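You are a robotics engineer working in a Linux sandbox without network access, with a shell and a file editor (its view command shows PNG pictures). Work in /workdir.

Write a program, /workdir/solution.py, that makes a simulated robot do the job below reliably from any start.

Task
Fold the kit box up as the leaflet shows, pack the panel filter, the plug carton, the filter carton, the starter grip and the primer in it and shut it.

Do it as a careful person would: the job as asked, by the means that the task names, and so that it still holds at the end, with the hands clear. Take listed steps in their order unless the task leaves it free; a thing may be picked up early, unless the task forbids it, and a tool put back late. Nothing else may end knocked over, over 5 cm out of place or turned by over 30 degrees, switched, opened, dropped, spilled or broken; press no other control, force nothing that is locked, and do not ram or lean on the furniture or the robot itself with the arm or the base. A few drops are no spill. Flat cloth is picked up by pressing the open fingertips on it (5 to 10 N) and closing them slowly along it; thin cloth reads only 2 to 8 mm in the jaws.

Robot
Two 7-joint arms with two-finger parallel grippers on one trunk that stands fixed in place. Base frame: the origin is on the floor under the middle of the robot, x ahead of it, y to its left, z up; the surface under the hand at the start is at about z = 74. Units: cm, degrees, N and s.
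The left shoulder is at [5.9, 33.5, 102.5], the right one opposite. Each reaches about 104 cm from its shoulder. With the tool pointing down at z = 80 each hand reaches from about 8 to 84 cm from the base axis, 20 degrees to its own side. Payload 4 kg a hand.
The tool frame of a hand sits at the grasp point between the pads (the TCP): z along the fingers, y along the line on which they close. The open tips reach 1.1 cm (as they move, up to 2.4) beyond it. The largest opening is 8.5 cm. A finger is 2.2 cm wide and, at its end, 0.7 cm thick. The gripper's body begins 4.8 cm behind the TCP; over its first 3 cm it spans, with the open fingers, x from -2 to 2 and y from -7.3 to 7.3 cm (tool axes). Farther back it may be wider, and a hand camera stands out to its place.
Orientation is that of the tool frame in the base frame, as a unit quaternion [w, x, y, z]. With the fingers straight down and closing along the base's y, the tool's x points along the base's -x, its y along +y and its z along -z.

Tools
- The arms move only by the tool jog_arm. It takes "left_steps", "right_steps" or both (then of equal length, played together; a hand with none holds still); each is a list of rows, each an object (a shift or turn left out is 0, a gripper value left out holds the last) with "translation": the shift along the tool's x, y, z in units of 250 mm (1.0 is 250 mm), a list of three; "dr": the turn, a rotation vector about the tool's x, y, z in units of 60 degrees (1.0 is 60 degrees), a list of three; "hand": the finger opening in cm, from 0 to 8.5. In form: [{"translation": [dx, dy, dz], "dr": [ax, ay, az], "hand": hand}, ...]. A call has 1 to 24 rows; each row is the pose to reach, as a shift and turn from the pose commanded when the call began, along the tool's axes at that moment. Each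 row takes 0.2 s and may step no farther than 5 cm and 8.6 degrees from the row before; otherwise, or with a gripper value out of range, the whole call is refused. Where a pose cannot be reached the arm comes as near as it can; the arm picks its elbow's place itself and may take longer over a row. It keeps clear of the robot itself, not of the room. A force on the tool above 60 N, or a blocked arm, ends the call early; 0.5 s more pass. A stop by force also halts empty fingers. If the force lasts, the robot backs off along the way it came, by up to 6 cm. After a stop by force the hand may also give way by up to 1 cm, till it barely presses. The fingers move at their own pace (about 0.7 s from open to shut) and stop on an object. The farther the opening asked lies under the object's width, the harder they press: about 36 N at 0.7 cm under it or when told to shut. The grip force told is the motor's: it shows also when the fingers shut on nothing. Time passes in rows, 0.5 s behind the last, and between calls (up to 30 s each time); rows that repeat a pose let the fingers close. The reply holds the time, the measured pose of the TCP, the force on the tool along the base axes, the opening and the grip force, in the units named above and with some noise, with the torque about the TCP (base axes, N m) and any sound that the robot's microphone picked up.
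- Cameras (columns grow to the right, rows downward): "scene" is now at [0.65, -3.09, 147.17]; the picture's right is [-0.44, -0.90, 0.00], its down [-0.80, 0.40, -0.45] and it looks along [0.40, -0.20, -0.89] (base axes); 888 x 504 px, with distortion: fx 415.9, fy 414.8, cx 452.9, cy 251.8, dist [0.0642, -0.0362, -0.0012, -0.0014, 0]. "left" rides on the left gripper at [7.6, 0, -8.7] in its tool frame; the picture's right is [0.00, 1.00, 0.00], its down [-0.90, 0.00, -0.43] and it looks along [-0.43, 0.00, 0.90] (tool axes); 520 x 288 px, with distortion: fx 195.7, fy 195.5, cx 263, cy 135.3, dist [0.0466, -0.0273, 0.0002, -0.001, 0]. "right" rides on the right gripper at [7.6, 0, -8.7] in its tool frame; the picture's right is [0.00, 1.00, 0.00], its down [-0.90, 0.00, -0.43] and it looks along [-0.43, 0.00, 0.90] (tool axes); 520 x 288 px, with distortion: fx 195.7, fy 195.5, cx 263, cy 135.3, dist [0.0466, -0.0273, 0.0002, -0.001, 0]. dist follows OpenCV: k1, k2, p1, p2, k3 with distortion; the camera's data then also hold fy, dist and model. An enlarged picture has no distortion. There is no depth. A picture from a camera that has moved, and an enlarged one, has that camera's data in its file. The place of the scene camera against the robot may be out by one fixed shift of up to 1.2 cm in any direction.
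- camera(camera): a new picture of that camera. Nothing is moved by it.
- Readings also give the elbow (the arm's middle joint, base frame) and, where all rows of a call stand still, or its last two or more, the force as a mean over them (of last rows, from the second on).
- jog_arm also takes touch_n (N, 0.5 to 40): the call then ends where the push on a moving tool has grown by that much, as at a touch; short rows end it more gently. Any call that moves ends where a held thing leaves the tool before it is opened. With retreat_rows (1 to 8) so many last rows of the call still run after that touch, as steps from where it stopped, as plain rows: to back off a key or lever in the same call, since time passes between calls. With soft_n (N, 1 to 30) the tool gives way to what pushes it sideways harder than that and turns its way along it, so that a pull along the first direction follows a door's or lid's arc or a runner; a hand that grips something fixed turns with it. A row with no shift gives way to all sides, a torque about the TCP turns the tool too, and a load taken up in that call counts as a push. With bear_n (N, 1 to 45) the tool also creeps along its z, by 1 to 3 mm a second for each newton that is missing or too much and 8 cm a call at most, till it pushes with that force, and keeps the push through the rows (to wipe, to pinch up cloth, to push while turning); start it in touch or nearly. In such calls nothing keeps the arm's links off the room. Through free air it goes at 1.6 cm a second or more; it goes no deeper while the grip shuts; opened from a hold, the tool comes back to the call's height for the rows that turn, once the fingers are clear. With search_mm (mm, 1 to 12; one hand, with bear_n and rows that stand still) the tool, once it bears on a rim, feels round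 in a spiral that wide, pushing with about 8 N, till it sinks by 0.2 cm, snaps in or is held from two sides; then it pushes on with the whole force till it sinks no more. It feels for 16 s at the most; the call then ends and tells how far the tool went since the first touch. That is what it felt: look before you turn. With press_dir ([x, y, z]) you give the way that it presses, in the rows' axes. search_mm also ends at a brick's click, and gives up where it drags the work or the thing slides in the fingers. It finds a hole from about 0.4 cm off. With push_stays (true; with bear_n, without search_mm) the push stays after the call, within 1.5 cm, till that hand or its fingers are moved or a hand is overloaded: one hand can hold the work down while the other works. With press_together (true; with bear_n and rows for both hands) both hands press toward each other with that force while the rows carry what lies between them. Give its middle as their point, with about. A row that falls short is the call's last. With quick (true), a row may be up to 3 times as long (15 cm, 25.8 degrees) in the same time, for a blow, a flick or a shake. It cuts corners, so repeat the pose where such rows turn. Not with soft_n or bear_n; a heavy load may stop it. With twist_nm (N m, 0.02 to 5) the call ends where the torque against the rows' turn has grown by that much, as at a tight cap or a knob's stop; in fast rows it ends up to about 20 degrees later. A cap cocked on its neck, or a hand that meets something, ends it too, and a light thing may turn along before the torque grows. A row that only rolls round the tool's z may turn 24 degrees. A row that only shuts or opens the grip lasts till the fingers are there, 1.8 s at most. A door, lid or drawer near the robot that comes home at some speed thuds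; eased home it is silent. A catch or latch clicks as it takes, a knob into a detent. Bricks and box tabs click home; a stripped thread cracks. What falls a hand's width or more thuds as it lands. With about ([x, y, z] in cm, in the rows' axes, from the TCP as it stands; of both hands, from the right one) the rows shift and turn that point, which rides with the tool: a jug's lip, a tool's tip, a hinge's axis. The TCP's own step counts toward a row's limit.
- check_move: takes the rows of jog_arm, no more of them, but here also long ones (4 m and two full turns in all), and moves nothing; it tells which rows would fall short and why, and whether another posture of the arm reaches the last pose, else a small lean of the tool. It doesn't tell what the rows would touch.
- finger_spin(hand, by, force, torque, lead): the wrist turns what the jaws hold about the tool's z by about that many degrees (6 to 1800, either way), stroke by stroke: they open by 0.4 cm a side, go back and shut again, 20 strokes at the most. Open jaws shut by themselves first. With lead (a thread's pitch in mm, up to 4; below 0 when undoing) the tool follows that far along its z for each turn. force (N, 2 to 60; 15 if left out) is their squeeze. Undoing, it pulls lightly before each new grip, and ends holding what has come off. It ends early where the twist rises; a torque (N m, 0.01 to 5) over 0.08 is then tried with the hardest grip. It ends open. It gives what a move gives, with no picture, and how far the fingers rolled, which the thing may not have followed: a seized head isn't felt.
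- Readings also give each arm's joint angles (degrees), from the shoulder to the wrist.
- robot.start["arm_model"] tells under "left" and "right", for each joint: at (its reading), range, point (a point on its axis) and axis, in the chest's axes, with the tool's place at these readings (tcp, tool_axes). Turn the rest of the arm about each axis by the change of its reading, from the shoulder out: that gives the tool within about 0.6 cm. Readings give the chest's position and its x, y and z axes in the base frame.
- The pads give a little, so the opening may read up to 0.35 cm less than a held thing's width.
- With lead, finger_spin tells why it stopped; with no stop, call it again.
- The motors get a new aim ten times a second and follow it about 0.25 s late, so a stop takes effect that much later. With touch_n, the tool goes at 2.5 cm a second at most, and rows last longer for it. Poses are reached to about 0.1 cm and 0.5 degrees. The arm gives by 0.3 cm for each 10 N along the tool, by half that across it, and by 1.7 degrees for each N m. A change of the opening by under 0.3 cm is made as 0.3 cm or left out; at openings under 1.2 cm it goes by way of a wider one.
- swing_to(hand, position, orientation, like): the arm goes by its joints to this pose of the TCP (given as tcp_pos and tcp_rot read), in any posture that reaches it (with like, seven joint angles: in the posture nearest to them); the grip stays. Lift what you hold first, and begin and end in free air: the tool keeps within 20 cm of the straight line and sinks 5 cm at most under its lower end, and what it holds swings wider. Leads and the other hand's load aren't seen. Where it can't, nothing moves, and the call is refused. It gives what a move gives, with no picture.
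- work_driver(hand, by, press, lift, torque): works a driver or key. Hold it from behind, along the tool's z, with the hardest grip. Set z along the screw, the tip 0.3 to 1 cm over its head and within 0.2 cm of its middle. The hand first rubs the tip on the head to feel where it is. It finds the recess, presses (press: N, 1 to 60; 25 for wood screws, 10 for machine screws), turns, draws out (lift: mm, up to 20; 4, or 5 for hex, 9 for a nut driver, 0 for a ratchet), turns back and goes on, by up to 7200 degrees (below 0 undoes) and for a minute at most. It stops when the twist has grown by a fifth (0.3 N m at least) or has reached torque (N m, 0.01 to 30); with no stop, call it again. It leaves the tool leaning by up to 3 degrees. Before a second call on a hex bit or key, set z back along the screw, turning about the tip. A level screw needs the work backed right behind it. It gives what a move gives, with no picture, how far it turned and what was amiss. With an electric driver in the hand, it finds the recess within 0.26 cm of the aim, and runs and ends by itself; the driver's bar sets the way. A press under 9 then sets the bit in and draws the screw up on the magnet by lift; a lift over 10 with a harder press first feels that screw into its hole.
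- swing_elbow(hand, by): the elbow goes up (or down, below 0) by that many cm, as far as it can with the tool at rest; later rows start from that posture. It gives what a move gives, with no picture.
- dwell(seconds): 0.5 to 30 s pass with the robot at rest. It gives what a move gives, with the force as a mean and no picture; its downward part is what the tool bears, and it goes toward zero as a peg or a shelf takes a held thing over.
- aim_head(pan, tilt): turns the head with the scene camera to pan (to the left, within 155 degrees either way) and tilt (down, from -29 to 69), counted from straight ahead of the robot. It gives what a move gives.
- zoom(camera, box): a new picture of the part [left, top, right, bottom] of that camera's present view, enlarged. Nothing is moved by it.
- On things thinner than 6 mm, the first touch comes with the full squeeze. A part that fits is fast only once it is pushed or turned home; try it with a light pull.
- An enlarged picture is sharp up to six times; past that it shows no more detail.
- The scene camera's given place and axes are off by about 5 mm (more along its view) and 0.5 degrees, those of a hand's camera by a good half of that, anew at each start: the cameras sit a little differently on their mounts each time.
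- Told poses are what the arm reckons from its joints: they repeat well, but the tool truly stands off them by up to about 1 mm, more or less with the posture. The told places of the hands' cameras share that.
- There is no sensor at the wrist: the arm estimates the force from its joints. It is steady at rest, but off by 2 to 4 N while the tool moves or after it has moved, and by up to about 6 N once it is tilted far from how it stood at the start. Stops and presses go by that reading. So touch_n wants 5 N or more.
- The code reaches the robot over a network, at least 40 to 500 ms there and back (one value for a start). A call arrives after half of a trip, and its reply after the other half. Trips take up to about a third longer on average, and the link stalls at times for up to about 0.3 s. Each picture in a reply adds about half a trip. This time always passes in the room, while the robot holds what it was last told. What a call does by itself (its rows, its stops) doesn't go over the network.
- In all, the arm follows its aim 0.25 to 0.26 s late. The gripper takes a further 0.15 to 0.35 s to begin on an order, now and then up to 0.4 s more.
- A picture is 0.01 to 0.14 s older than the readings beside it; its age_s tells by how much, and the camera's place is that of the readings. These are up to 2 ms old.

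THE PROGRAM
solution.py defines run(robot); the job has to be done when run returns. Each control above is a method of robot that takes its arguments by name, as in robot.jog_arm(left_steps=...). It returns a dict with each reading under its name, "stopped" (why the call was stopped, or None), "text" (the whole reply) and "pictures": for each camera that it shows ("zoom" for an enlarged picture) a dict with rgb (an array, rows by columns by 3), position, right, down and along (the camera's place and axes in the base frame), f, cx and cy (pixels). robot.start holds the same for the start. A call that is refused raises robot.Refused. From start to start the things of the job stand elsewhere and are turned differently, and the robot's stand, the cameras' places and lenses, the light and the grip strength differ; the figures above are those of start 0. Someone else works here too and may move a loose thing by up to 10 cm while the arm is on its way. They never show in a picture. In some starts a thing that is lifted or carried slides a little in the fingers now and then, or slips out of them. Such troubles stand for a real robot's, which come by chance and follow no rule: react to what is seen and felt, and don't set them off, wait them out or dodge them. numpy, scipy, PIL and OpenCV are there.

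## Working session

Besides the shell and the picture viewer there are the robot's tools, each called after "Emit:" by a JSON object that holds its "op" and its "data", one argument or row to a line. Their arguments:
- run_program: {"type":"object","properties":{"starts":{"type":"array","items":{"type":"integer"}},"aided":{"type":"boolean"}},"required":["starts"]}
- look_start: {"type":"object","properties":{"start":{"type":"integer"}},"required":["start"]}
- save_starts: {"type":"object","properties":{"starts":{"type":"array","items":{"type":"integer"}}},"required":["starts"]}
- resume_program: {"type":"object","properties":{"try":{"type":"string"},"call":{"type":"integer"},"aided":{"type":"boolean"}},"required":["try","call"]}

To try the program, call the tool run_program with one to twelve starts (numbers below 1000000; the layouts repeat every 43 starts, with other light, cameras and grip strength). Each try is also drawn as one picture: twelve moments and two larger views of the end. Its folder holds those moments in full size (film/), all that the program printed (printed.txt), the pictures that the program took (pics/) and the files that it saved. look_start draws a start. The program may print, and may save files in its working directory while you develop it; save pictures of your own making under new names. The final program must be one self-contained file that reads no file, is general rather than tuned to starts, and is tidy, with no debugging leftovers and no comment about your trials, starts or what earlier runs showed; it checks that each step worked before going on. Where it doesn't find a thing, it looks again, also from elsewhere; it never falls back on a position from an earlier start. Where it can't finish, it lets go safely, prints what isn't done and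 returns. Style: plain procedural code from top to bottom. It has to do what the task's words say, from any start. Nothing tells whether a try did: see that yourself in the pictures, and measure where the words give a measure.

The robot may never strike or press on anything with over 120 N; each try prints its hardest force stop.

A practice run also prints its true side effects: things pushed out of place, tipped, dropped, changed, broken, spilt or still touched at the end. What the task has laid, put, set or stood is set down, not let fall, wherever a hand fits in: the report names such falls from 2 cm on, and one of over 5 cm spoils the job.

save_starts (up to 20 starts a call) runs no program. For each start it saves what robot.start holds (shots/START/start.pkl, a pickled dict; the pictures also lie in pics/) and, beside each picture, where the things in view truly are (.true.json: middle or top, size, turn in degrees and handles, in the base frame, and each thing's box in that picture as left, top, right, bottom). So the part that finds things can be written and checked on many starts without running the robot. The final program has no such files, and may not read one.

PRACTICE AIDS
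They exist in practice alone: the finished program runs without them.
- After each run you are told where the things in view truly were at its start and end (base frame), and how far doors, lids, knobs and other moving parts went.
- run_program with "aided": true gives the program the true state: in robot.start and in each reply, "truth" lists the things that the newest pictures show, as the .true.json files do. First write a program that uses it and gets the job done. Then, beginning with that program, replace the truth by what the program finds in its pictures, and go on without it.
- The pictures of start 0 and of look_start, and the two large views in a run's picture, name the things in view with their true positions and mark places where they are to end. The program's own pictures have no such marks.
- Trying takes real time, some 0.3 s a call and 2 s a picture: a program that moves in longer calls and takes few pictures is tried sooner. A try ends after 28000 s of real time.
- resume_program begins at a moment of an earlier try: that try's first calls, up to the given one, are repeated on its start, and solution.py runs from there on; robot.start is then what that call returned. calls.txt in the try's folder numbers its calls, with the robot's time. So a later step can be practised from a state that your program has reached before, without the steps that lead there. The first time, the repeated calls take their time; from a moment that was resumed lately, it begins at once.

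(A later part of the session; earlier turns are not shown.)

```bash
cd /workdir; cat dev/lib0.py
```

```text
import numpy as np, json, cv2, pickle
from scipy.spatial.transform import Rotation as Rot
S={}
def unit(v):
    v=np.asarray(v,float); return v/np.linalg.norm(v)
def frame(p,R=np.eye(3)):
    T=np.eye(4); T[:3,:3]=R; T[:3,3]=p; return T
def rot(axis,deg): return Rot.from_rotvec(unit(axis)*np.radians(deg)).as_matrix()
def measured(h):
    r=S['r']; q=r[h+'_tcp_rot']
    return frame(r[h+'_tcp_pos'],Rot.from_quat([q[1],q[2],q[3],q[0]]).as_matrix())
def note(r):
    if 'left_tcp_pos' in r: S['r']=r
    if 'left_tcp_pos' in r:
        ex=[l for l in r['text'].split('\n') if not l.startswith(('t:','left_','right_','chest','head pan','stops so far')) and 'joints allow' not in l]
        if ex: print('   TXT',' / '.join(ex)[:400])
    if r.get('truth'): S['truth']={t['name']:t for t in r['truth']}
    return r
def begin(robot):
    S['robot']=robot; note(robot.start)
    if 'r' not in S: note(robot.dwell(seconds=0.5))
    S['cmd']={h:measured(h) for h in ('left','right')}
    S['grip']={h:None for h in ('left','right')}
def reach(w): return 2.4-5.715*(1-np.sqrt(1-((w/2-0.5)/5.715)**2))
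def blend(A,B,t):
    v=Rot.from_matrix(A[:3,:3].T@B[:3,:3]).as_rotvec()
    return frame(A[:3,3]+(B[:3,3]-A[:3,3])*t,A[:3,:3]@Rot.from_rotvec(v*t).as_matrix())
def gap(A,B):
    return np.linalg.norm(A[:3,3]-B[:3,3]),np.degrees(Rot.from_matrix(A[:3,:3].T@B[:3,:3]).magnitude())
def row(C,T,w):
    D=np.linalg.inv(C)@T
    r={'translation':[float(x) for x in D[:3,3]/25],'dr':[float(x) for x in Rot.from_matrix(D[:3,:3]).as_rotvec(degrees=True)/60]}
    if w is not None: r['hand']=float(w)
    return r
def move(left=None,right=None,step=3.0,turn=8.0,hold=0,**opt):
    """paths: lists of poses or (pose, opening)"""
    paths={h:[(q if isinstance(q,tuple) else (q,None)) for q in p] for h,p in (('left',left),('right',right)) if p is not None}
    n=max(len(p) for p in paths.values())
    rows={h:[] for h in paths}; last={h:S['cmd'][h] for h in paths}
    for i in range(n):
        goal={h:p[min(i,len(p)-1)] for h,p in paths.items()}
        goal={h:((last[h] if g[0] is None else g[0]),g[1]) for h,g in goal.items()}
        k=1
        for h in paths:
            d,a=gap(last[h],goal[h][0]); k=max(k,int(np.ceil(d/step-1e-6)),int(np.ceil(a/turn-1e-6)))
        for h in paths:
            rows[h]+=[(blend(last[h],goal[h][0],(j+1)/k),goal[h][1]) for j in range(k)]
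            last[h]=goal[h][0]
    for h in paths: rows[h]+=[rows[h][-1]]*hold
    m=len(next(iter(rows.values())))
    for i in range(0,m,24):
        args={h+'_steps':[row(S['cmd'][h],T,w) for T,w in rows[h][i:i+24]] for h in paths}
        r=note(S['robot'].jog_arm(**args,**opt))
        for h in paths: S['cmd'][h]=rows[h][i:i+24][-1][0]
        if not r['stopped'] and 'out of reach' in r['text']: r['stopped']='short'; raise RuntimeError('short')
        if r['stopped'] or 'bear_n' in opt or 'soft_n' in opt:
            for h in paths: S['cmd'][h]=measured(h)
            if r['stopped']:
                break
    return r
def swing(h,T,like=None):
    q=Rot.from_matrix(T[:3,:3]).as_quat()
    kw={} if like is None else {'like':like}
    r=note(S['robot'].swing_to(hand=h,position=[float(x) for x in T[:3,3]],orientation=[float(q[3]),float(q[0]),float(q[1]),float(q[2])],**kw))
    S['cmd'][h]=measured(h); return r
def ori(z,x):
    z=unit(z); x=np.asarray(x,float); x=unit(x-z*(x@z)); return np.column_stack([x,np.cross(z,x),z])
def tip(p,R,w=0.0,off=(0,0,0)):
    """TCP pose (base) with the fingertip centre (+off in tool axes) at p of the box frame"""
    return S['B']@frame(np.asarray(p,float)-R@(np.array([0,0,reach(w)])+off),R)
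def true_box():
    T=S['truth']; b=T['kit box']; a=np.radians(b['yaw'])
    for l,r_ in (('kit box left side','kit box right side'),):
        if l in T and r_ in T:
            d=np.array(T[r_]['pivot'])-T[l]['pivot']; a=np.arctan2(d[1],d[0])
    return frame([b['centre'][0],b['centre'][1],74.0],rot([0,0,1],np.degrees(a)))
def inbox(h,w=0.0):
    T=np.linalg.inv(S['B'])@measured(h); return T[:3,3]+T[:3,2]*reach(w)
def show(tag,pic=None):
    r=S['r']; s=f"{tag} t={r['t']:.0f}"
    for h in ('left','right'):
        w=r[h+'_grip_width']
        s+=f" | {h[0]} {np.round(inbox(h,w),2).tolist()} F{np.round(S['B'][:3,:3].T@r[h+'_contact_force'],1).tolist()} w{w} e{gap(measured(h),S['cmd'][h])[0]:.2f}/{gap(measured(h),S['cmd'][h])[1]:.1f}"
    print(s)
    if pic is not None: look(pic)
def proj(p,X):
    d=np.asarray(X,float)-p['position']; z=d@p['along']; x=(d@p['right'])/z; y=(d@p['down'])/z
    if p.get('dist') is not None:
        k1,k2,p1,p2,k3=p['dist']; r2=x*x+y*y; g=1+k1*r2+k2*r2*r2+k3*r2**3
        x,y=x*g+2*p1*x*y+p2*(r2+2*x*x), y*g+p1*(r2+2*y*y)+2*p2*x*y
    return np.stack([p['cx']+p['f']*x,p['cy']+p.get('fy',p['f'])*y],-1)
def look(at=(0,0,0),half=70):
    if 'scene' not in S: S['scene']=note(S['robot'].camera(camera='scene'))['pictures']['scene']
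    u=proj(S['scene'],(S['B']@np.r_[at,1])[:3]); hw=half*1.76
    r=note(S['robot'].zoom(camera='scene',box=[int(max(0,u[0]-hw)),int(max(0,u[1]-half)),int(min(888,u[0]+hw)),int(min(504,u[1]+half))]))
    angles()
    return r['pictures']['zoom']
def angles():
    T=S.get('truth',{})
    s=' '.join(f"{''.join(w[0] for w in n.split()[2:])}={t['now']:.0f}" for n,t in T.items() if 'now' in t and abs(t['now'])>0.5)
    if 'kit box' in T:
        b=T['kit box']; s+=f" box{np.round((np.linalg.inv(S['B'])@np.r_[b['centre'],1])[:3],2).tolist()} yaw {b['yaw']} tilt {b['tilt']}"
    print('    >',s)
def now(name):
    t=S['truth'].get('kit box '+name); return None if t is None else t['now']
def peek(at=(0,0,0),half=45):
    if 'scene' not in S: S['scene']=note(S['robot'].camera(camera='scene'))['pictures']['scene']
    u=proj(S['scene'],(S['B']@np.r_[at,1])[:3]); hw=half*1.76
    return note(S['robot'].zoom(camera='scene',box=[int(max(0,u[0]-hw)),int(max(0,u[1]-half)),int(min(888,u[0]+hw)),int(min(504,u[1]+half))]))['pictures']['zoom']
def force(h): return np.round(S['B'][:3,:3].T@S['r'][h+'_contact_force'],1).tolist()
RESUME=None
import copy as _copy
class Proxy:
    def __init__(s,robot):
        s.r=robot; s.n=RESUME['n'] if RESUME else 0; s.log={}; s.start=robot.start; s.Refused=robot.Refused
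    def snap(s):
        s.log[s.n]=_copy.deepcopy({k:v for k,v in S.items() if k not in('robot','r','scene','truth','pics')})
    def __getattr__(s,k):
        def f(**kw):
            s.snap(); s.n+=1
            return getattr(s.r,k)(**kw)
        return f
def run(robot):
    p=Proxy(robot)
    try:
        begin(p)
        if RESUME: S.update(RESUME['S'])
        main(p)
    finally:
        p.snap(); pickle.dump(p.log,open('states.pkl','wb'))
```

```bash
cd /workdir; cat dev/tray.py; cat dev/e1.py
```

```text
SIDE={'right':1,'left':-1}; OTHER={'right':'left','left':'right'}
BACK=[0,1,0]
def lean(dx,dy,x=BACK): return ori([np.tan(np.radians(dx)),np.tan(np.radians(dy)),-1],x)
def cs(a): return np.cos(np.radians(a)),np.sin(np.radians(a))
def st(tag,h=None,at=(0,0,2),half=60):
    peek(at,half); T=S['truth']
    s=' '.join(f"{''.join(w[0] for w in n.split()[2:])}={t['now']:.0f}" for n,t in T.items() if 'now' in t and abs(t['now'])>1)
    b=T.get('kit box')
    if b: s+=f" box{np.round((np.linalg.inv(S['B'])@np.r_[b['centre'],1])[:3],1).tolist()}{b['yaw']:.0f}/{b['tilt']}"
    if h: s+=f" {np.round(inbox(h,S['r'][h+'_grip_width']),1).tolist()} F{force(h)} w{S['r'][h+'_grip_width']}"
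    print(S["robot"].n,tag,s)
def locate():
    peek((0,0,0),110)
    if 'kit box' in S['truth']: S['B']=true_box()
def rise(h,z,w=None):
    T=S['cmd'][h].copy(); T[2,3]=max(T[2,3],74+z); return (T,w)
def park(h): return tip([SIDE[h]*20,-4,18],lean(0,0))
def prepare():
    move(left=[(rot4(S['cmd']['left'],a),0) for a in (90,180)],right=[(rot4(S['cmd']['right'],-a),0) for a in (90,180)])
    move(left=[park('left')],right=[park('right')])
def rot4(T,a): return frame(T[:3,3],rot([0,0,1],a)@T[:3,:3])
def hold_floor(h,x=2.5,y=0,depth=1.5,pre=(0,0)):
    s=SIDE[h]; R=lean(-s*32,0,[s,0,0])
    move(**{h:[(tip([s*x,y,10],R),0),tip([s*x,y,1.5],R)]},hold=2)
    f0=np.array(force(h)); p=np.array([s*x,y,0.88])
    for d in (0.5,1.0,1.0):
        p[2]=0.88-d*depth
        move(**{h:[tip(p,R)]},step=0.6,hold=2)
        f=np.array(force(h))-f0
        p[:2]+=(f[:2]-np.array(pre)*d)/14
def release(h):
    move(**{h:[rise(h,14),park(h)]})
def fold_side(h,top=165,extra=0.5,push=0.75):
    s=SIDE[h]; R=lean(0,0)
    f=lambda x,z: tip([s*(x+0.65),0,z],R)
    for k in range(3):
        move(**{h:[(f(15.1,6),0),f(15.1,1)]})
        move(**{h:[f(15.1,-0.15)]},step=0.6,hold=2); f0=force(h)[0]
        move(**{h:[f(14.55-push,-0.15)]+[f(9.65+4.9*cs(a)[0]-push,4.6*cs(a)[1]) for a in (10,20,30,40)]},step=0.4,hold=2); st('lift',h)
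        if s*(force(h)[0]-f0)>3: break
    path=[f(11.8,3.3),f(10.8,3.5)]
    for a in range(90,top+1,15):
        c,n=cs(a); path.append(f(9.65+3.8*c+0.15*n,0.15+3.8*n-0.15*c))
    path.append(f(5.9,1.3-extra))
    move(**{h:path},step=0.6,hold=1); st('over',h)
    move(**{h:path[::-1]+[f(11.5,8)]},step=1.2); st('rest')
def needed_lean(h,p):
    for b in range(0,31,2):
        T=tip(p,lean(0,b))
        if np.linalg.norm(T[:3,3]-30.96*T[:3,2]-[5.9,-33.5*SIDE[h],102.5])<71: break
    return b
def fold_ear(h,e):
    """e=-1 front ear, +1 back ear"""
    s=SIDE[h]; ly=needed_lean(h,[s*7,e*11,1])
    def f(dx,dy,b,z=1.0,w=0):
        R=rot([0,1,0],s*b)@lean(0,ly)
        return (tip([s*(9.65+dx),e*(6.82+dy),z+0.02*ly],R,w),w)
    def arc(a):
        c,n=cs(a); r=3.9; d=1.25*abs(c)+1.1*abs(n)+0.15
        return f(0.2-r*n+d*c,r*c+d*n,np.interp(a,[30,90],[22,0]))
    move(**{h:[f(3.6,0.3,22,8),f(3.6,0.3,22)]})
    move(**{h:[arc(a) for a in range(-30,61,15)]},step=1.0)
    move(**{h:[f(-0.3,3.3,0,1,3.0)]},step=0.7,hold=3); st('open',h)
    move(**{h:[f(-0.3,-3.2,0,1,3.0)]},step=1.0,hold=1); st('swept',h)
    move(**{h:[f(-0.3,3.3,0,1,3.0),f(-0.3,3.6,0,8,3.0)]},step=1.5); st('ear')
def fold_inner(h,top=162,push=0.8):
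    R=lean(0,0,[SIDE[h],0,0])
    f=lambda y,z: tip([0,-(y+0.65),z],R)
    move(**{h:[(f(18.0,8),0),f(18.0,1)]})
    move(**{h:[f(18.0,-0.15)]},step=0.6,hold=1)
    move(**{h:[f(17.45-push,-0.15)]+[f(12.4+5.05*cs(a)[0]-push,4.4*cs(a)[1]) for a in (10,20,30,40)]},step=0.4); st('lift',h)
    path=[f(14.5,3.2),f(13.5,3.6)]
    for a in list(range(90,top,15))+[top]:
        c,n=cs(a); path.append(f(12.72+3.6*c+0.15*n,0.25+3.6*n-0.15*c))
    move(**{h:path},step=0.6,hold=1); st('over',h)
    move(**{h:path[:0:-1]+[f(15,4),f(15,9)]},step=1.2); st('rest')
def fold_pt(a):
    return np.array([-7.17,0.15])+4.92*np.array([-cs(a)[0],cs(a)[1]])+0.64*np.array([-cs(a+3)[0],cs(a+3)[1]])
def lift_wall(h,top=55):
    def g(a,w):
        b=a*0.5; R=lean(0,-b,[SIDE[h],0,0]); y,z=fold_pt(a)+2.2*np.array([cs(b)[1],cs(b)[0]])
        return (tip([0,y,z],R),w)
    T=g(0,4.5)[0]
    move(**{h:[(T@frame([0,0,-6]),4.5),(T,4.5)]})
    move(**{h:[(T,0)]},hold=1)
    move(**{h:[g(a,0) for a in range(5,top+1,10)]},step=0.6,hold=1); st('lifted',h)
    move(**{h:[g(a,0) for a in range(top,24,-10)]},step=0.8)
    T=S['cmd'][h]
    move(**{h:[(T,4.5)]}); move(**{h:[T@frame([0,0,-6])]}); st('let go',h)
def straddle(h,ya,za,b,w,x=0):
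    """front finger's pad edge at (ya,za); body leaning b degrees to the front"""
    R=lean(0,b,[SIDE[h],0,0])
    return (tip([x,ya,za],R,w,[0,-w/2*np.sign(R[1,1]),0]),w)
def roll_wall(h):
    def q(ya,za,b,w=8.5): return straddle(h,ya,za,b,w)
    move(**{h:[q(-14,7,30),q(-13.5,1.0,30)]},hold=1)
    move(**{h:[q(-11.6,1.0,30),q(-10.9,2.0,32),q(-10.1,2.9,34),q(-9.1,3.8,36),q(-7.1,4.5,38)]},step=0.5,hold=1); st('up',h)
    move(**{h:[q(-7.1,4.5,38,w) for w in np.linspace(8.5,3.5,13)]},hold=3); st('hop',h)
    move(**{h:[q(-7.4,3.9,30,3.5),q(-7.4,3.0,18,3.5)]},step=0.4,turn=4,hold=1); st('r1',h)
    move(**{h:[q(-7.4,2.6,4,3.5)]},step=0.4,turn=4,hold=1); st('r2',h)
    move(**{h:[q(-7.35,2.3,0,w) for w in (3.1,2.7,2.3,1.9)]},step=0.4,hold=3); st('r3',h)
    move(**{h:[q(-7.35,2.2,0,w) for w in (1.5,0.9)]},step=0.4,hold=4); st('r4',h)
def sides_and_ears():
    prepare(); locate()
    hold_floor('left',pre=(-3,0)); fold_side('right'); release('left'); release('right'); locate()
    hold_floor('right',pre=(3,0)); fold_side('left'); locate()
    fold_ear('left',-1); fold_ear('left',1); show('h'); release('right'); release('left'); locate()
    hold_floor('left'); locate(); fold_ear('right',-1); fold_ear('right',1); release('right'); release('left'); st('done')

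def straddle(h,ya,za,b,w):
    """front finger's pad edge at (ya,za); body leaning b degrees to the front"""
    R=lean(0,b,[SIDE[h],0,0])
    return (tip([0,ya,za],R,w,[0,-w/2*np.sign(R[1,1]),0]),w)
def press_at(h,x,y,depth=1.5,pre=(0,0),z0=10):
    s=SIDE[h]; R=lean(-s*32,0,[s,0,0])
    move(**{h:[(tip([x,y,z0],R),0),tip([x,y,1.5],R)]},hold=2)
    f0=np.array(force(h)); p=np.array([x,y,0.88])
    for d in (0.5,1.0,1.0):
        p[2]=0.88-d*depth
        move(**{h:[tip(p,R)]},step=0.6,hold=2)
        f=np.array(force(h))-f0
        p[:2]+=(f[:2]-np.array(pre)*d)/14
def fold_flat(h,o,u,W,R,top=165,push=1.2,wait=0,at=(0,18,0)):
    o=np.array([*o,0.]); u=np.array([*u,0.]); e=np.zeros(3)
    f=lambda x,z: tip(o+u*(x+0.65)+[0,0,z]-e,R)
    for k in range(3):
        move(**{h:[(f(W+0.55,6),0),f(W+0.55,1)]},hold=3)
        e+=inbox(h)-(o+u*(W+1.2)+[0,0,1]); print('err',e.round(2))
        move(**{h:[f(W+0.55,-0.15)]},step=0.6,hold=2); f0=np.array(force(h))@u
        move(**{h:[f(W-push,-0.15)]+[f(W*cs(a)[0]-push,W*cs(a)[1]-0.15) for a in (10,20,30,40)]},step=0.4,hold=2); st('lift',h,at)
        if np.array(force(h))@u-f0>3: break
    move(**{h:[f(W*cs(a)[0]-1.0,W*cs(a)[1]-0.2) for a in (50,60)]+[f(0.1*W,0.8*W)]},step=0.4,hold=1); st('up',h,at)
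    r=0.78*W; path=[]
    for a in list(range(90,top,15))+[top]:
        c,n=cs(a); path.append(f(r*c+0.15*n,0.15+r*n-0.15*c))
    move(**{h:path},step=0.6,hold=1); st('over',h,at)
    if wait: S['robot'].dwell(seconds=wait)
    move(**{h:path[::-1]+[f(1.5,r),f(1.5,8)]},step=1.2); st('rest',None,at)
def tip_tray(h,x=0,top=92):
    R=lean(0,0,[SIDE[h],0,0]); W=14.47
    f=lambda d,z: tip([x,7.15-d-0.65,z],R)
    move(**{h:[(f(W+1,9),0),f(W+1,0.3)]},hold=2)
    move(**{h:[f(W-0.6,0.1)]+[f(W*cs(a)[0]-0.6,W*cs(a)[1]-0.5) for a in range(5,46,5)]},step=0.8,hold=1); st('45',h,(0,5,5),70)
    path=[f(W*cs(a)[0]-0.4,W*cs(a)[1]-0.5-(a-45)/30) for a in range(50,86,5)]+[f(13*cs(top)[0]+0.15,12.5)]
    move(**{h:path},step=1.2,hold=1); st('90',h,(0,5,5),70)
    move(**{h:path[::-1]+[f(13,9.5),f(13,18)]},step=1.5); st('free',h,(0,5,5),70)
def on_tray(y,z,a):
    c,n=cs(a); return 7.15+(y-7.15)*c+(z-.15)*n, .15-(y-7.15)*n+(z-.15)*c
def chain(bw,ld,r=13.26,d=0):
    c,n=cs(bw+ld)
    return np.array([7.15,0.15])+4.9*np.array(cs(bw))+r*np.array([c,n])+d*np.array([n,-c])
def on_flap(ld,fl,s):
    c,n=cs(90+ld+fl); return chain(90,ld)+s*np.array([c,n])+0.15*np.array([n,-c])
def tray_down(h,a0=44):
    R=lean(0,0)
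    f=lambda a,dz: tip([SIDE[h]*3,*(np.array(on_tray(-6.85,5.25,a))+[0,dz])],R)
    move(**{h:[f(a0,4)]}); move(**{h:[f(a,0) for a in np.linspace(a0,0,9)]},step=1,hold=2); st('down',h,(0,5,5),70)
    move(**{h:[f(0,5)]})
def shift_box(h,d):
    R=lean(0,0,[SIDE[h],0,0]); f=lambda y,z: tip([0,-6.85+y,z],R)
    move(**{h:[(f(0,10),3.5)]}); move(**{h:[f(0,2.5)]}); move(**{h:[(f(0,2.5),0.3)]},hold=1)
    move(**{h:[f(d,2.5)]},step=1.5,hold=1); move(**{h:[(f(d,2.5),3.5)]}); move(**{h:[f(d,11)]})
    S['B']=S['B']@frame([0,d,0]); locate()
def main(robot):
    S['B']=true_box()
    robot.aim_head(pan=0,tilt=55)
    sides_and_ears()
    locate(); hold_floor('left',2.5,3.0,1.8,pre=(0,4)); locate(); fold_inner('right')
    locate(); h='right'
    lift_wall(h); roll_wall(h)
```

```bash
cd /workdir; for r in 022 023 024 027 029 030 031 032 033 034 036; do echo "=== $r"; awk '/^def main/{p=1} p' runs/${r}_start6/solution.py | head -60; done
```

```text
=== 022
def main(robot):
    h='left'; R=lean(32,0,[-1,0,0])
    f=lambda y,z: tip([-6,y,z],R)
    move(left=[tip([-3,2,9],R),f(-6.9,8.5),f(-6.9,6.8)],hold=2); st('above',h,(0,-6,3),35)
    for y,z in ((-6.8,5.6),(-6.6,4.9),(-6.4,4.2),(-6.3,3.6),(-6.3,3.0)):
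        move(left=[f(y,z)],step=0.3,hold=3); st('press',h,(0,-6,3),35); show('')
=== 023
def main(robot):
    move(left=[rise('left',14),park('left')]); st('held')
    shift_box('right',0,-12); st('pulled','right')
    move(right=[(S['cmd']['right'],4)]); move(right=[rise('right',14,0),tip([20,0,18],lean(0,0))]); locate(); st('free')
    press_at('left',-2.5,20,pre=(-3,0)); fold_flat('right',(9.18,20),(1,0),4.1,lean(0,0),170)
    release('left'); release('right'); locate()
    press_at('right',2.5,20,pre=(3,0)); fold_flat('left',(-9.18,20),(-1,0),4.1,lean(0,0),170)
    release('right'); release('left'); locate(); st('end',None,(0,12,0),80)
=== 024
def main(robot):
    press_at('left',-2.5,20); refold('right',(9.18,20),(1,0),4.1,lean(0,0),172)
    release('left'); release('right'); locate()
    press_at('right',3,-1,1.2)
    h='left'; T=tip([-9.18,18.5,1.5],lean(0,-25))
    move(left=[(T@frame([0,0,-6]),3),(T,3)]); move(left=[(T,0)],hold=1); st('pinch',h,(0,15,3))
    for a in (10,30,60,90):
        move(left=[about_back(b)@T for b in range(a-(10 if a==10 else 20 if a==30 else 30)+5,a+1,5)],step=1.5,hold=1); st(f'a{a}',h,(0,10,6),70)
=== 027
def main(robot):
    move(right=[tip([10,18,12],lean(0,0))]); move(right=[tip([1,26,12],lean(0,0,[1,0,0]))])
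    fold_flat('right',(1,25.31),(0,1),4.14,lean(0,0,[1,0,0]),178,push=1.3,wait=20)
    move(right=[rise('right',14),tip([8,10,14],lean(0,0,[1,0,0])),tip([2,-9,14],lean(0,0,[1,0,0]))]); locate()
    tip_tray('right',2)
    move(right=[tip([15,-8,18],lean(0,0,[1,0,0]))])
    p=inbox('left'); R=lean(32,0,[-1,0,0]); r=p[1]-7.15
    move(left=[tip([p[0],7.15+r*cs(a)[0]-1.3*cs(a)[1],0.9+r*cs(a)[1]+1.3*cs(a)[1]],R) for a in range(0,61,10)],step=1,hold=2); st('let up','left',(0,5,5),70)
    move(left=[rise('left',24),park('left')]); st('end',None,(0,5,5),70)
=== 029
def main(robot):
    move(right=[tip([10,18,12],lean(0,0))]); move(right=[tip([1,26,12],lean(0,0,[1,0,0]))])
    fold_flat('right',(1,25.31),(0,1),4.14,lean(0,0,[1,0,0]),92,push=1.3)
    move(right=[rise('right',14),tip([8,10,14],lean(0,0,[1,0,0])),tip([2,-9,14],lean(0,0,[1,0,0]))]); locate()
    tip_tray('right',2)
    move(right=[tip([15,-8,18],lean(0,0))])
    move(left=[rise('left',22),park('left')])
    tray_down('left',40); locate()
    R=lean(40,0,[-1,0,0]); T=tip([-5.5,-6.85,3.3],R)
    move(left=[(T@frame([0,0,-6]),3)]); move(left=[T]); move(left=[(T,0.3)],hold=1)
    h='right'; R=lean(0,0); b=now('back wall') or 38
    def g(bw,ld):
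        if bw+ld<=90:
            y,z=chain(bw,ld,13.26,0.15); return tip([4,y+1.1,z-2],R)
        y,z=chain(bw,ld,11,0.15); return tip([4,y+1.1,z],R)
    y,z=chain(b-8,0)
    move(right=[tip([10,5,24],R),tip([4,y+1.1,24],R),g(b-8,0)])
    move(right=[g(a,0) for a in range(int(b),91,6)],step=1.2,hold=1); st('90',h,(0,5,7),70)
    move(right=[g(90,a) for a in range(5,36,5)],step=1.2,hold=1); st('35',h,(0,5,7),70)
    move(left=[(T,2.5)]); move(left=[T@frame([0,0,-8])]); st('rel',h,(0,3,5),60)
    def g(ld):
        y,z=chain(90,ld,np.interp(ld,[35,58],[11,8]),0.15); return tip([4,y+1.1,z],lean(-(ld-35)*0.7,0))
    move(right=[g(a) for a in (40,45,50,55,58)],step=1,hold=2); locate(); st('58',h,(0,3,5),60)
    R=lean(15,0)
    def p(ld,fl,s=2.3,dz=0):
        y,z=on_flap(ld,fl,s); return tip([-3,y-1.1,z+dz+0.15],R)
    move(left=[(tip([-14,-9,16],R),0),p(58,50,dz=3)]); move(left=[p(58,50),p(60,56)],step=0.6,hold=1); st('touch','left',(0,0,5),60)
    R2=lean(0,0)
    move(right=[rise(h,15),(tip([0,9.5,14],R2),7),tip([0,9.5,2.5],R2,7)]); move(right=[tip([0,8.4,2.5],R2,7)],step=0.5,hold=1); st('brace',h,(0,0,5),60)
    for ld,fl in ((62,75),(64,90),(66,102),(70,102),(74,100),(78,98)):
        move(left=[p(ld,fl)],step=0.4,hold=2); st(f'{ld},{fl}','left',(0,0,5),60)
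    T=S['cmd']['left']; U=frame(T[:3,3]+S['B'][:3,:3]@[0,-1.2,0],T[:3,:3])
    move(left=[U],step=0.4,hold=3); st('back','left',(0,0,5),60)
    move(left=[rise('left',14),tip([-2,-3.5,10.5],R2)],right=[rise('right',12),(tip([14,9,14],R2),0)]); st('above','left',(0,0,5),60)
    move(left=[tip([-2,-3.5,5.1],R2)],step=0.5,hold=3); st('pressed','left',(0,0,5),60)
    move(left=[tip([-2,-3.5,8],R2)],step=0.5); release('left'); release('right'); st('end',h,(0,0,5),45)
    robot.dwell(seconds=30); st('end',h,(0,0,5),45)
    robot.dwell(seconds=30); st('end',h,(0,0,5),45)
=== 030
def main(robot):
    R=lean(0,0,[1,0,0]); W=4.14
    f=lambda x,z: tip([1,25.31+x+0.65-0.08,z-0.2],R)
    move(right=[f(W*cs(a)[0]-1.0,W*cs(a)[1]-0.3) for a in (80,90)],step=0.4,hold=1); st('over','right',(0,18,0))
    move(right=[f(1.5,3.8),f(2.5,3.5),f(2.5,8)],step=1); st('rest','right',(0,18,0))
    move(right=[rise('right',14),tip([8,10,14],lean(0,0,[1,0,0])),tip([2,-9,14],lean(0,0,[1,0,0]))]); locate()
    tip_tray('right',2)
    move(right=[tip([15,-8,18],lean(0,0))])
    move(left=[rise('left',22),park('left')])
    tray_down('left',40); locate()
    R=lean(40,0,[-1,0,0]); T=tip([-5.5,-6.85,3.3],R)
    move(left=[(T@frame([0,0,-6]),3)]); move(left=[T]); move(left=[(T,0.3)],hold=1)
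    h='right'; R=lean(0,0); b=now('back wall') or 38
    def g(bw,ld):
        if bw+ld<=90:
            y,z=chain(bw,ld,13.26,0.15); return tip([4,y+1.1,z-2],R)
        y,z=chain(bw,ld,11,0.15); return tip([4,y+1.1,z],R)
    y,z=chain(b-8,0); y+=1.5
    move(right=[tip([10,5,24],R),tip([4,y+1.1,24],R),tip([4,y+1.1,z-1],R),g(b-4,0)])
    move(right=[g(a,0) for a in range(int(b),91,6)],step=1.2,hold=1); st('90',h,(0,5,7),70)
    move(right=[g(90,a) for a in range(5,36,5)],step=1.2,hold=1); st('35',h,(0,5,7),70)
    move(left=[(T,2.5)]); move(left=[T@frame([0,0,-8])]); st('rel',h,(0,3,5),60)
    def g(ld):
        y,z=chain(90,ld,np.interp(ld,[35,58],[11,8]),0.15); return tip([4,y+1.1,z],lean(-(ld-35)*0.7,0))
    move(right=[g(a) for a in (40,45,50,55,58)],step=1,hold=2); locate(); st('58',h,(0,3,5),60)
    R=lean(15,0)
    def p(ld,fl,s=2.3,dz=0):
        y,z=on_flap(ld,fl,s); return tip([-3,y-1.1,z+dz+0.15],R)
    move(left=[(tip([-14,-9,16],R),0),p(58,50,dz=3)]); move(left=[p(58,50),p(60,56)],step=0.6,hold=1); st('touch','left',(0,0,5),60)
    R2=lean(0,0)
    move(right=[rise(h,15),(tip([0,9.5,14],R2),7),tip([0,9.5,2.5],R2,7)]); move(right=[tip([0,8.4,2.5],R2,7)],step=0.5,hold=1); st('brace',h,(0,0,5),60)
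    for ld,fl in ((62,75),(64,90),(66,102),(70,102),(74,100),(78,98)):
        move(left=[p(ld,fl)],step=0.4,hold=2); st(f'{ld},{fl}','left',(0,0,5),60)
    T=S['cmd']['left']; U=frame(T[:3,3]+S['B'][:3,:3]@[0,-1.2,0],T[:3,:3])
    move(left=[U],step=0.4,hold=3); st('back','left',(0,0,5),60)
    move(left=[rise('left',14),tip([-2,-3.5,10.5],R2)],right=[rise('right',12),(tip([14,9,14],R2),0)]); st('above','left',(0,0,5),60)
    move(left=[tip([-2,-3.5,5.1],R2)],step=0.5,hold=3); st('pressed','left',(0,0,5),60)
    move(left=[tip([-2,-3.5,8],R2)],step=0.5); release('left'); release('right'); st('end',h,(0,0,5),45)
    robot.dwell(seconds=30); st('end',h,(0,0,5),45)
    robot.dwell(seconds=30); st('end',h,(0,0,5),45)
=== 031
def main(robot):
    move(left=[rise('left',11)]); locate()
    shift_box('left',11)
    R=lean(20,38,[-1,0,0]); f=lambda z: tip([-1,-7.0,z],R)
    move(left=[(f(10),0),f(6.5)],hold=1); move(left=[f(4.3)],step=0.5,hold=2); st('hold','left',(0,5,7),70)
    h='right'; R=lean(0,0); b=now('back wall') or 34
    def g(bw,ld):
        if bw+ld<=90:
            y,z=chain(bw,ld,13.26,0.15); return tip([2,y+1.1,z-2],R)
        y,z=chain(bw,ld,11,0.15); return tip([2,y+1.1,z],R)
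    y,z=chain(b-8,0); y+=1.5
    move(right=[tip([10,5,24],R),tip([2,y+1.1,24],R),tip([2,y+1.1,z-1],R),g(b-4,0)])
    move(right=[g(a,0) for a in range(int(b),91,6)],step=1.2,hold=1); st('90',h,(0,5,7),70)
    move(right=[g(90,a) for a in range(5,21,5)],step=1.2,hold=1); st('20',h,(0,5,7),70)
    move(right=[g(90,a) for a in range(25,66,5)],step=1.2,hold=2); st('65',h,(0,5,7),70)
    move(right=[g(90,a) for a in range(60,4,-5)]+[g(80,0)],step=1.2,hold=2); st('back',h,(0,5,7),70)
    move(right=[rise(h,24)]); move(left=[f(8),tip([-12,-10,14],lean(0,0))]); locate(); st('rest',None,(0,5,7),70)
=== 032
def main(robot):
    move(left=[rise('left',11)]); locate()
    shift_box('left',4.5)
    RH=lean(45,24,[-1,0,0]); f=lambda z: tip([-6.5,-7.0,z],RH)
    move(left=[(f(10),0),f(6.8)],hold=1); move(left=[f(4.7)],step=0.5,hold=2); st('hold','left',(0,5,7),70)
    h='right'; R=lean(0,0); b=now('back wall') or 34; X=0
    def g(bw,ld):
        if bw+ld<=90:
            y,z=chain(bw,ld,13.26,0.15); return tip([X,y+1.1,z-2],R)
        y,z=chain(bw,ld,np.interp(ld,[25,55],[11,8.5]),0.15); return tip([X,y+1.1,z+0.01*max(ld-35,0)],lean(-max(ld-35,0)*0.7,0))
    y,z=chain(b-8,0); y+=1.2
    move(right=[tip([10,5,24],R),tip([X,y+1.1,20],R),tip([X,y+1.1,z-1],R),g(b-4,0)])
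    move(right=[g(a,0) for a in range(int(b),91,6)],step=1.2,hold=1); st('90',h,(0,5,7),70)
    move(right=[g(90,a) for a in range(5,21,5)],step=1.2,hold=1); st('20',h,(0,5,7),70)
    move(right=[g(90,a) for a in (25,30,35,40,45,50,56)],step=1.2,hold=2); st('56',h,(0,5,7),70)
    move(left=[f(6.5)],step=0.5); move(left=[f(6.5)@frame([0,0,-9])]); st('rel',h,(0,3,5),60)
    move(right=[g(90,60)],step=1,hold=2); locate()
    R=lean(15,0)
    def p(ld,fl,s=2.3,dz=0):
        y,z=on_flap(ld,fl,s); return tip([-4,y-1.1,z+dz+0.15],R)
    move(left=[(tip([-14,-9,16],R),0),p(60,46,dz=3)]); move(left=[p(60,46),p(62,52)],step=0.6,hold=1); st('touch','left',(0,0,5),60)
    R2=lean(0,0)
    move(right=[rise(h,15),(tip([0,9.5,14],R2),7),tip([0,9.5,2.5],R2,7)]); move(right=[tip([0,8.4,2.5],R2,7)],step=0.5,hold=1); st('brace',h,(0,0,5),60)
    for ld,fl in ((63,75),(64,90),(66,102),(70,102),(74,100),(78,98)):
        move(left=[p(ld,fl)],step=0.4,hold=2); st(f'{ld},{fl}','left',(0,0,5),60)
    T=S['cmd']['left']; U=frame(T[:3,3]+S['B'][:3,:3]@[0,-1.2,0],T[:3,:3])
    move(left=[U],step=0.4,hold=3); st('back','left',(0,0,5),60)
    move(left=[rise('left',14),tip([-2,-3.5,10.5],R2)],right=[rise('right',12),(tip([14,9,14],R2),0)]); st('above','left',(0,0,5),60)
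    move(left=[tip([-2,-3.5,5.1],R2)],step=0.5,hold=3); st('pressed','left',(0,0,5),60)
    move(left=[tip([-2,-3.5,8],R2)],step=0.5); release('left'); release('right'); st('end',h,(0,0,5),45)
    robot.dwell(seconds=30); robot.dwell(seconds=30); st('end',h,(0,0,5),45)
=== 033
def main(robot):
    RH=lean(45,24,[-1,0,0]); f=lambda z: tip([-6.5,-7.0,z],RH)
    h='right'; R=lean(-25,0); b=now('back wall') or 34; X=0
    def g(bw,ld):
        if bw+ld<=90:
            y,z=chain(bw,ld,13.26,0.15); return tip([X,y+1.1,z-2],R)
        y,z=chain(bw,ld,np.interp(ld,[25,55],[11,8.5]),0.15); return tip([X,y+1.1,z+0.25],R)
    y,z=chain(b-8,0); y+=1.2
    move(right=[tip([10,5,24],R),tip([X,y+1.1,17],R),tip([X,y+1.1,z-1],R),g(b-4,0)])
    move(right=[g(a,0) for a in range(int(b),91,6)],step=1.2,hold=1); st('90',h,(0,5,7),70)
    move(right=[g(90,a) for a in range(5,21,5)],step=1.2,hold=1); st('20',h,(0,5,7),70)
    move(right=[g(90,a) for a in (25,30,35,40,45,50,56)],step=1.2,hold=2); st('56',h,(0,5,7),70)
    move(left=[f(6.5)],step=0.5); move(left=[f(6.5)@frame([0,0,-9])]); st('rel',h,(0,3,5),60)
    move(right=[g(90,60)],step=1,hold=2); locate()
    R=lean(15,0)
    def p(ld,fl,s=2.3,dz=0):
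        y,z=on_flap(ld,fl,s); return tip([-4,y-1.1,z+dz+0.15],R)
    move(left=[(tip([-14,-9,16],R),0),p(60,46,dz=3)]); move(left=[p(60,46),p(62,52)],step=0.6,hold=1); st('touch','left',(0,0,5),60)
    R2=lean(0,0)
    move(right=[rise(h,15),(tip([0,9.5,14],R2),7),tip([0,9.5,2.5],R2,7)]); move(right=[tip([0,8.4,2.5],R2,7)],step=0.5,hold=1); st('brace',h,(0,0,5),60)
    for ld,fl in ((63,75),(64,90),(66,102),(70,102),(74,100),(78,98)):
        move(left=[p(ld,fl)],step=0.4,hold=2); st(f'{ld},{fl}','left',(0,0,5),60)
    T=S['cmd']['left']; U=frame(T[:3,3]+S['B'][:3,:3]@[0,-1.2,0],T[:3,:3])
    move(left=[U],step=0.4,hold=3); st('back','left',(0,0,5),60)
    move(left=[rise('left',14),tip([-2,-3.5,10.5],R2)],right=[rise('right',12),(tip([14,9,14],R2),0)]); st('above','left',(0,0,5),60)
    move(left=[tip([-2,-3.5,5.1],R2)],step=0.5,hold=3); st('pressed','left',(0,0,5),60)
    move(left=[tip([-2,-3.5,8],R2)],step=0.5); release('left'); release('right'); st('end',h,(0,0,5),45)
    robot.dwell(seconds=30); robot.dwell(seconds=30); st('end',h,(0,0,5),45)
=== 034
def main(robot):
    R=lean(15,0); R2=lean(0,0); h='right'
    def p(ld,fl,s=2.3,dz=0):
        y,z=on_flap(ld,fl,s); return tip([-4,y-1.1,z+dz+0.15],R)
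    for ld,fl in ((66,115),(70,114),(74,112),(78,110)):
        move(left=[p(ld,fl)],step=0.4,hold=2); st(f'{ld},{fl}','left',(0,0,5),60)
    T=S['cmd']['left']; U=frame(T[:3,3]+S['B'][:3,:3]@[0,-1.8,0],T[:3,:3])
    move(left=[U],step=0.4,hold=3); st('back','left',(0,0,5),60)
    robot.dwell(seconds=10); st('back','left',(0,0,5),60)
    move(left=[rise('left',12),tip([-2,-3.5,10.5],R2)]); st('above','left',(0,0,5),60)
    move(left=[tip([-2,-3.5,5.1],R2)],step=0.5,hold=3); st('pressed','left',(0,0,5),60)
    move(left=[tip([-2,-3.5,8],R2)],step=0.5); release('left');  st('up',h,(0,0,5),45)
    move(right=[tip([0,10,2.5],R2,7)]); release('right'); st('end',h,(0,0,5),45)
    robot.dwell(seconds=30); robot.dwell(seconds=30); st('end',h,(0,0,5),45)
=== 036
def main(robot):
    R=lean(15,0); RP=lean(-25,0); h='right'; R2=lean(0,0)
    def p(ld,fl,s=2.3,dz=0,dy=0):
        y,z=on_flap(ld,fl,s); return tip([-4,y-1.1+dy,z+dz+0.15],R)
    def g(ld,dz=0):
        y,z=chain(90,ld,7.5,0.15); return tip([3,y+1.1,z+0.25+dz],RP)
    move(left=[p(78,110,dz=-1.1)],step=0.4,hold=2); st('on wall','left',(0,0,5),60)
    move(right=[tip([0,9.5,2.5],R2,7),tip([0,9.5,9],R2,7),(tip([3,6,11],RP),0),g(78,2)]); st('unbraced','left',(0,0,5),60)
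    move(right=[g(79,-0.1)],step=0.4,hold=1); st('touch','right',(0,0,5),60)
    move(left=[p(78,110,dz=0.1),p(78,110,dz=0.2,dy=-2.2)],step=0.4,hold=1); st('back','left',(0,0,5),60)
    move(right=[g(90,-0.4)],step=0.4,hold=3); st('pressed','right',(0,0,5),60)
    move(right=[rise(h,8)],step=0.4); move(left=[rise('left',12),park('left')]); release('right'); st('end',h,(0,0,5),45)
    robot.dwell(seconds=30); robot.dwell(seconds=30); st('end',h,(0,0,5),45)
```

```bash
cd /workdir; cat dev/e3.py; cat runs/037_start3/printed.txt | cut -c1-600; ls runs/037_start3 runs/037_start3/pics; cat tmp/lay.txt; cat mk; cat dev/rect.py dev/mont.py
```

```text
def main(robot):
    T0=dict(S['truth']); R0=lean(0,0,[-1,0,0])
    robot.aim_head(pan=0,tilt=55)
    P=lambda x,y,z: frame([x,y,z],R0)
    move(left=[P(35,53,100)],right=[P(35,-53,100)],step=5)
    r=note(robot.camera(camera='scene')); T0.update(S['truth']); S['scene']=r['pictures']['scene']
    S['B']=true_box(); log={'truth':T0,'B':S['B']}
    peek((0,5,0),125)
    inv=np.linalg.inv(S['B'])
    names=['panel filter','plug carton','filter carton','starter grip','primer']
    for n in names[:]:
        if n in T0: peek((inv@np.r_[T0[n]['centre'],1])[:3],42)
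    F=[0,-1,0]
    move(left=[tip([-13,-3,22],lean(0,0,F))],right=[tip([13,-3,22],lean(0,0,F))],step=5,hold=1)
    robot.camera(camera='left'); robot.camera(camera='right')
    try:
        move(left=[tip([-14,2,22],lean(0,0,[1,0,0])),tip([-13,8,22],lean(0,0))],right=[tip([14,2,22],lean(0,0,[-1,0,0])),tip([13,8,22],lean(0,0))],step=5,hold=1)
    except RuntimeError: pass
    robot.camera(camera='left'); robot.camera(camera='right')
    print(S['r']['left_joint angles'],S['r']['right_joint angles'])
    c=robot.check_move(right_steps=[row(S['cmd']['right'],tip([0,-14,2],lean(0,38,[1,0,0])),None)])
    print({k:(v if k!='pictures' else 0) for k,v in c.items()})
    pickle.dump(log,open('log.pkl','wb'))
[15.1, 59.7, -36.3, 25.3, 31.1, 99.2, 2.4] [16.1, 31.2, -9.3, 76.2, 4.8, 72.9, -57.4]
{'stopped': None, 'text': "right hand would fall short: row 1 (row 1: the arm would meet the robot's body; short by 1.0 cm and 3.0 degrees; another posture of the arm reaches the last pose)", 'right hand would fall short': "row 1 (row 1: the arm would meet the robot's body; short by 1.0 cm and 3.0 degrees; another posture of the arm reaches the last pose)", 'truth': [{'name': 'kit box', 'centre': [53.9, 1.5, 74.1], 'size': [19.3, 14.3, 0.3], 'yaw': -122.0, 'tilt': 0, 'foot_top_z': [74.0, 74.3]}, {'name': 'panel filter', 'centre': [48.1, 30.2, 75.0], 'size': [7.0, 4.8, 2.0], 'yaw': 32.0, 'tilt'
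runs/037_start3:
calls.txt
film
film.png
log.pkl
pics
printed.txt
solution.py
states.pkl

runs/037_start3/pics:
000_left.json
000_left.png
000_right.json
000_right.png
000_scene.json
000_scene.png
003_scene.json
003_scene.png
004_zoom.json
004_zoom.png
005_zoom.json
005_zoom.png
006_zoom.json
006_zoom.png
007_zoom.json
007_zoom.png
008_zoom.json
008_zoom.png
009_zoom.json
009_zoom.png
011_left.json
011_left.png
012_right.json
012_right.png
016_left.json
016_left.png
017_right.json
017_right.png
0 c[55.  -4.2] +4 reach [61 66 60 65] front x 37/37  pane[-20, 18] plug[-19, -22] filt[22, 4] star[34, -21] prim[-25, 3]
1 c[46.1  0.9] +8 reach [50 55 55 59] front x 27/28  pane[-21, 9] plug[-24, 32] filt[24, 5] star[23, -14] prim[-24, 2]
2 c[54.  11.9] +6 reach [55 60 66 71] front x 35/36  pane[-30, -2] plug[-29, -17] filt[25, 6] star[22, -12] prim[-21, 14]
3 c[53.9  1.5] -32 reach [67 70 52 57] front x 34/39  pane[-21, -20] plug[-11, -28] filt[25, -4] star[21, 21] prim[-21, 7]
4 c[42.8 16.9] -13 reach [48 51 55 60] front x 23/25  pane[-21, 0] plug[-19, -11] filt[38, -2] star[32, 12] prim[-10, 32]
5 c[47.2  8.2] +9 reach [48 53 59 64] front x 28/30  pane[-22, 7] plug[-23, -2] filt[26, -4] star[36, -10] prim[-28, -10]
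6 c[52.3  0.2] -4 reach [59 64 57 62] front x 34/35  pane[-22, -6] plug[-37, -14] filt[32, 10] star[22, -4] prim[-28, 0]
7 c[47.8 11.4] -23 reach [56 59 53 59] front x 28/31  pane[-23, 6] plug[-9, -26] filt[29, 13] star[29, -1] prim[-19, -4]
8 c[51.6  1.3] -8 reach [59 63 56 61] front x 33/34  pane[-13, -20] plug[-27, -14] filt[21, -10] star[23, 2] prim[-33, 15]
9 c[49.   0.2] +32 reach [47 52 63 66] front x 29/34  pane[-28, 13] plug[-27, -1] filt[30, -6] star[12, -27] prim[-23, 8]
10 c[48.   0.8] -16 reach [58 62 50 55] front x 28/31  pane[-29, -9] plug[-19, -20] filt[21, -8] star[30, 2] prim[-22, 20]
11 c[57.2 14.4] +12 reach [57 61 72 77] front x 38/40  pane[-39, -6] plug[-31, -16] filt[20, -18] star[24, -6] prim[-19, -11]
12 c[45.2  2.3] +7 reach [49 54 54 59] front x 26/28  pane[-21, -4] plug[-21, 7] filt[25, -16] star[24, 21] prim[-26, -13]
13 c[56.  -5.2] +24 reach [57 63 66 69] front x 36/40  pane[-31, -10] plug[-21, -13] filt[24, -23] star[1, -26] prim[-26, 4]
14 c[52.1  1. ] -13 reach [61 65 55 60] front x 33/35  pane[-22, -14] plug[-30, -3] filt[22, -13] star[31, 7] prim[-22, -21]
15 c[50.6  5.1] +7 reach [53 58 60 65] front x 32/33  pane[-28, 11] plug[-20, -5] filt[24, -14] star[40, -8] prim[-28, 24]
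16 c[43.1 -1. ] -1 reach [50 55 49 54] front x 25/25  pane[-21, -16] plug[-35, 0] filt[25, -10] star[21, 1] prim[-20, 20]
17 c[53.1 10.1] -19 reach [61 64 58 63] front x 33/36  pane[23, -8] plug[-21, 13] filt[34, 13] star[22, 3] prim[-22, -3]
18 c[55.4  5. ] -16 reach [63 67 59 64] front x 36/38  pane[-24, 13] plug[-26, -14] filt[23, -8] star[25, 11] prim[-19, 0]
19 c[56.7 12.8] +2 reach [59 63 68 73] front x 39/39  pane[-20, -23] plug[3, -26] filt[38, -25] star[23, -2] prim[-24, 6]
#!/usr/bin/env python3
import sys,pickle,glob,base64,py_compile
a=sys.argv
s=''.join(open(f'/workdir/dev/{n}.py').read() for n in ['lib0','tray',a[1]])
if len(a)>2:
    d=glob.glob(f'/workdir/runs/{int(a[2]):03d}_*')[0]; n=int(a[3])
    st=pickle.load(open(glob.glob(d+'/**/states.pkl',recursive=True)[0],'rb'))[n]
    s=s.replace('RESUME=None',f"import base64\nRESUME={{'n':{n},'S':pickle.loads(base64.b64decode({base64.b64encode(pickle.dumps(st))!r}))}}")
    print(d)
open('/workdir/solution.py','w').write(s); py_compile.compile('/workdir/solution.py')
import json,cv2,numpy as np,sys
def load(f):
    p=json.load(open(f[:-4]+'.json')); 
    for k in ['position','right','down','along']: p[k]=np.array(p[k])
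    p['rgb']=cv2.imread(f)[...,::-1].copy(); return p
def proj(p,X):
    d=np.asarray(X,float)-p['position']; z=d@p['along']; x=(d@p['right'])/z; y=(d@p['down'])/z
    if p.get('dist') is not None:
        k1,k2,p1,p2,k3=p['dist']; r2=x*x+y*y; g=1+k1*r2+k2*r2*r2+k3*r2**3
        x,y=x*g+2*p1*x*y+p2*(r2+2*x*x), y*g+p1*(r2+2*y*y)+2*p2*x*y
    return np.stack([p['cx']+p['f']*x,p['cy']+p.get('fy',p['f'])*y],-1)
def rect(p,c,yaw,xr,yr,s,z=74.3):
    a=np.radians(yaw)
    X,Y=np.meshgrid(np.arange(xr[0],xr[1],1/s),np.arange(yr[1],yr[0],-1/s))
    P=np.stack([c[0]+X*np.cos(a)-Y*np.sin(a),c[1]+X*np.sin(a)+Y*np.cos(a),X*0+z],-1)
    u=proj(p,P).astype(np.float32)
    return cv2.remap(p['rgb'],u[...,0],u[...,1],cv2.INTER_CUBIC)
if __name__=='__main__':
    a=rect(load('runs/002_start6/pics/012_zoom.png'),[52.3,.2],-94.2,(-17,17),(-20,33),25)
    b=rect(load('runs/002_start6/pics/013_zoom.png'),[52.3,.2],-94.2,(-17,17),(-20,33),25)
    im=np.where((np.arange(a.shape[0])>33*25)[:,None,None],a,b)[...,::-1].copy()
    for x in range(-15,16,5): cv2.line(im,((x+17)*25,0),((x+17)*25,12),(0,0,255)); cv2.putText(im,str(x),((x+17)*25,26),0,.5,(0,0,255))
    for y in range(-20,33,5): cv2.line(im,(0,(33-y)*25),(12,(33-y)*25),(0,0,255)); cv2.putText(im,str(y),(14,(33-y)*25),0,.5,(0,0,255))
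    cv2.imwrite('tmp/r.png',im)
import sys,cv2,numpy as np
def mont(files,out,cols=2,w=888):
    ims=[cv2.imread(f) for f in files]
    ims=[cv2.resize(i,(w,int(i.shape[0]*w/i.shape[1])),interpolation=cv2.INTER_AREA if i.shape[1]>w else cv2.INTER_CUBIC) for i in ims]
    h=max(i.shape[0] for i in ims)
    ims=[np.pad(i,((0,h-i.shape[0]),(0,0),(0,0))) for i in ims]
    for i,f in zip(ims,files): cv2.putText(i,f[-34:],(4,14),0,0.45,(0,0,255),1)
    while len(ims)%cols: ims.append(np.zeros_like(ims[0]))
    cv2.imwrite(out,np.vstack([np.hstack(ims[r:r+cols]) for r in range(0,len(ims),cols)]))
if __name__=='__main__':
    mont(sys.argv[4:],sys.argv[1],int(sys.argv[2]),int(sys.argv[3]))
```

```bash
cd /workdir; P=runs/037_start3/pics; python dev/mont.py tmp/m1.png 2 888 $P/003_scene.png $P/004_zoom.png $P/011_left.png $P/012_right.png $P/016_left.png $P/017_right.png; cat $P/004_zoom.json; cat $P/011_left.json; cat $P/003_scene.json
```

```text
{"position": [2.5, 0.02, 148.26], "right": [0.0015, -1.0, 0.0], "down": [-0.8194, -0.0012, -0.5732], "along": [0.5732, 0.0009, -0.8194], "f": 841.0, "cx": 433.1, "cy": 279.6, "age_s": 0.101}{"position": [51.7, 18.06, 107.07], "right": [0.5284, 0.8491, -0.0004], "down": [0.7666, -0.4769, 0.4299], "along": [0.3649, -0.2274, -0.9029], "f": 195.7, "cx": 263.0, "cy": 135.3, "fy": 195.5, "dist": [0.0466, -0.0273, 0.0002, -0.001, 0], "model": "radial", "age_s": 0.101}{"position": [2.5, 0.02, 148.26], "right": [0.0015, -1.0, 0.0], "down": [-0.8194, -0.0012, -0.5732], "along": [0.5732, 0.0008, -0.8194], "f": 415.4, "cx": 452.9, "cy": 251.8, "fy": 414.3, "dist": [0.0642, -0.0362, -0.0012, -0.0014, 0], "model": "radial", "age_s": 0.104}
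```

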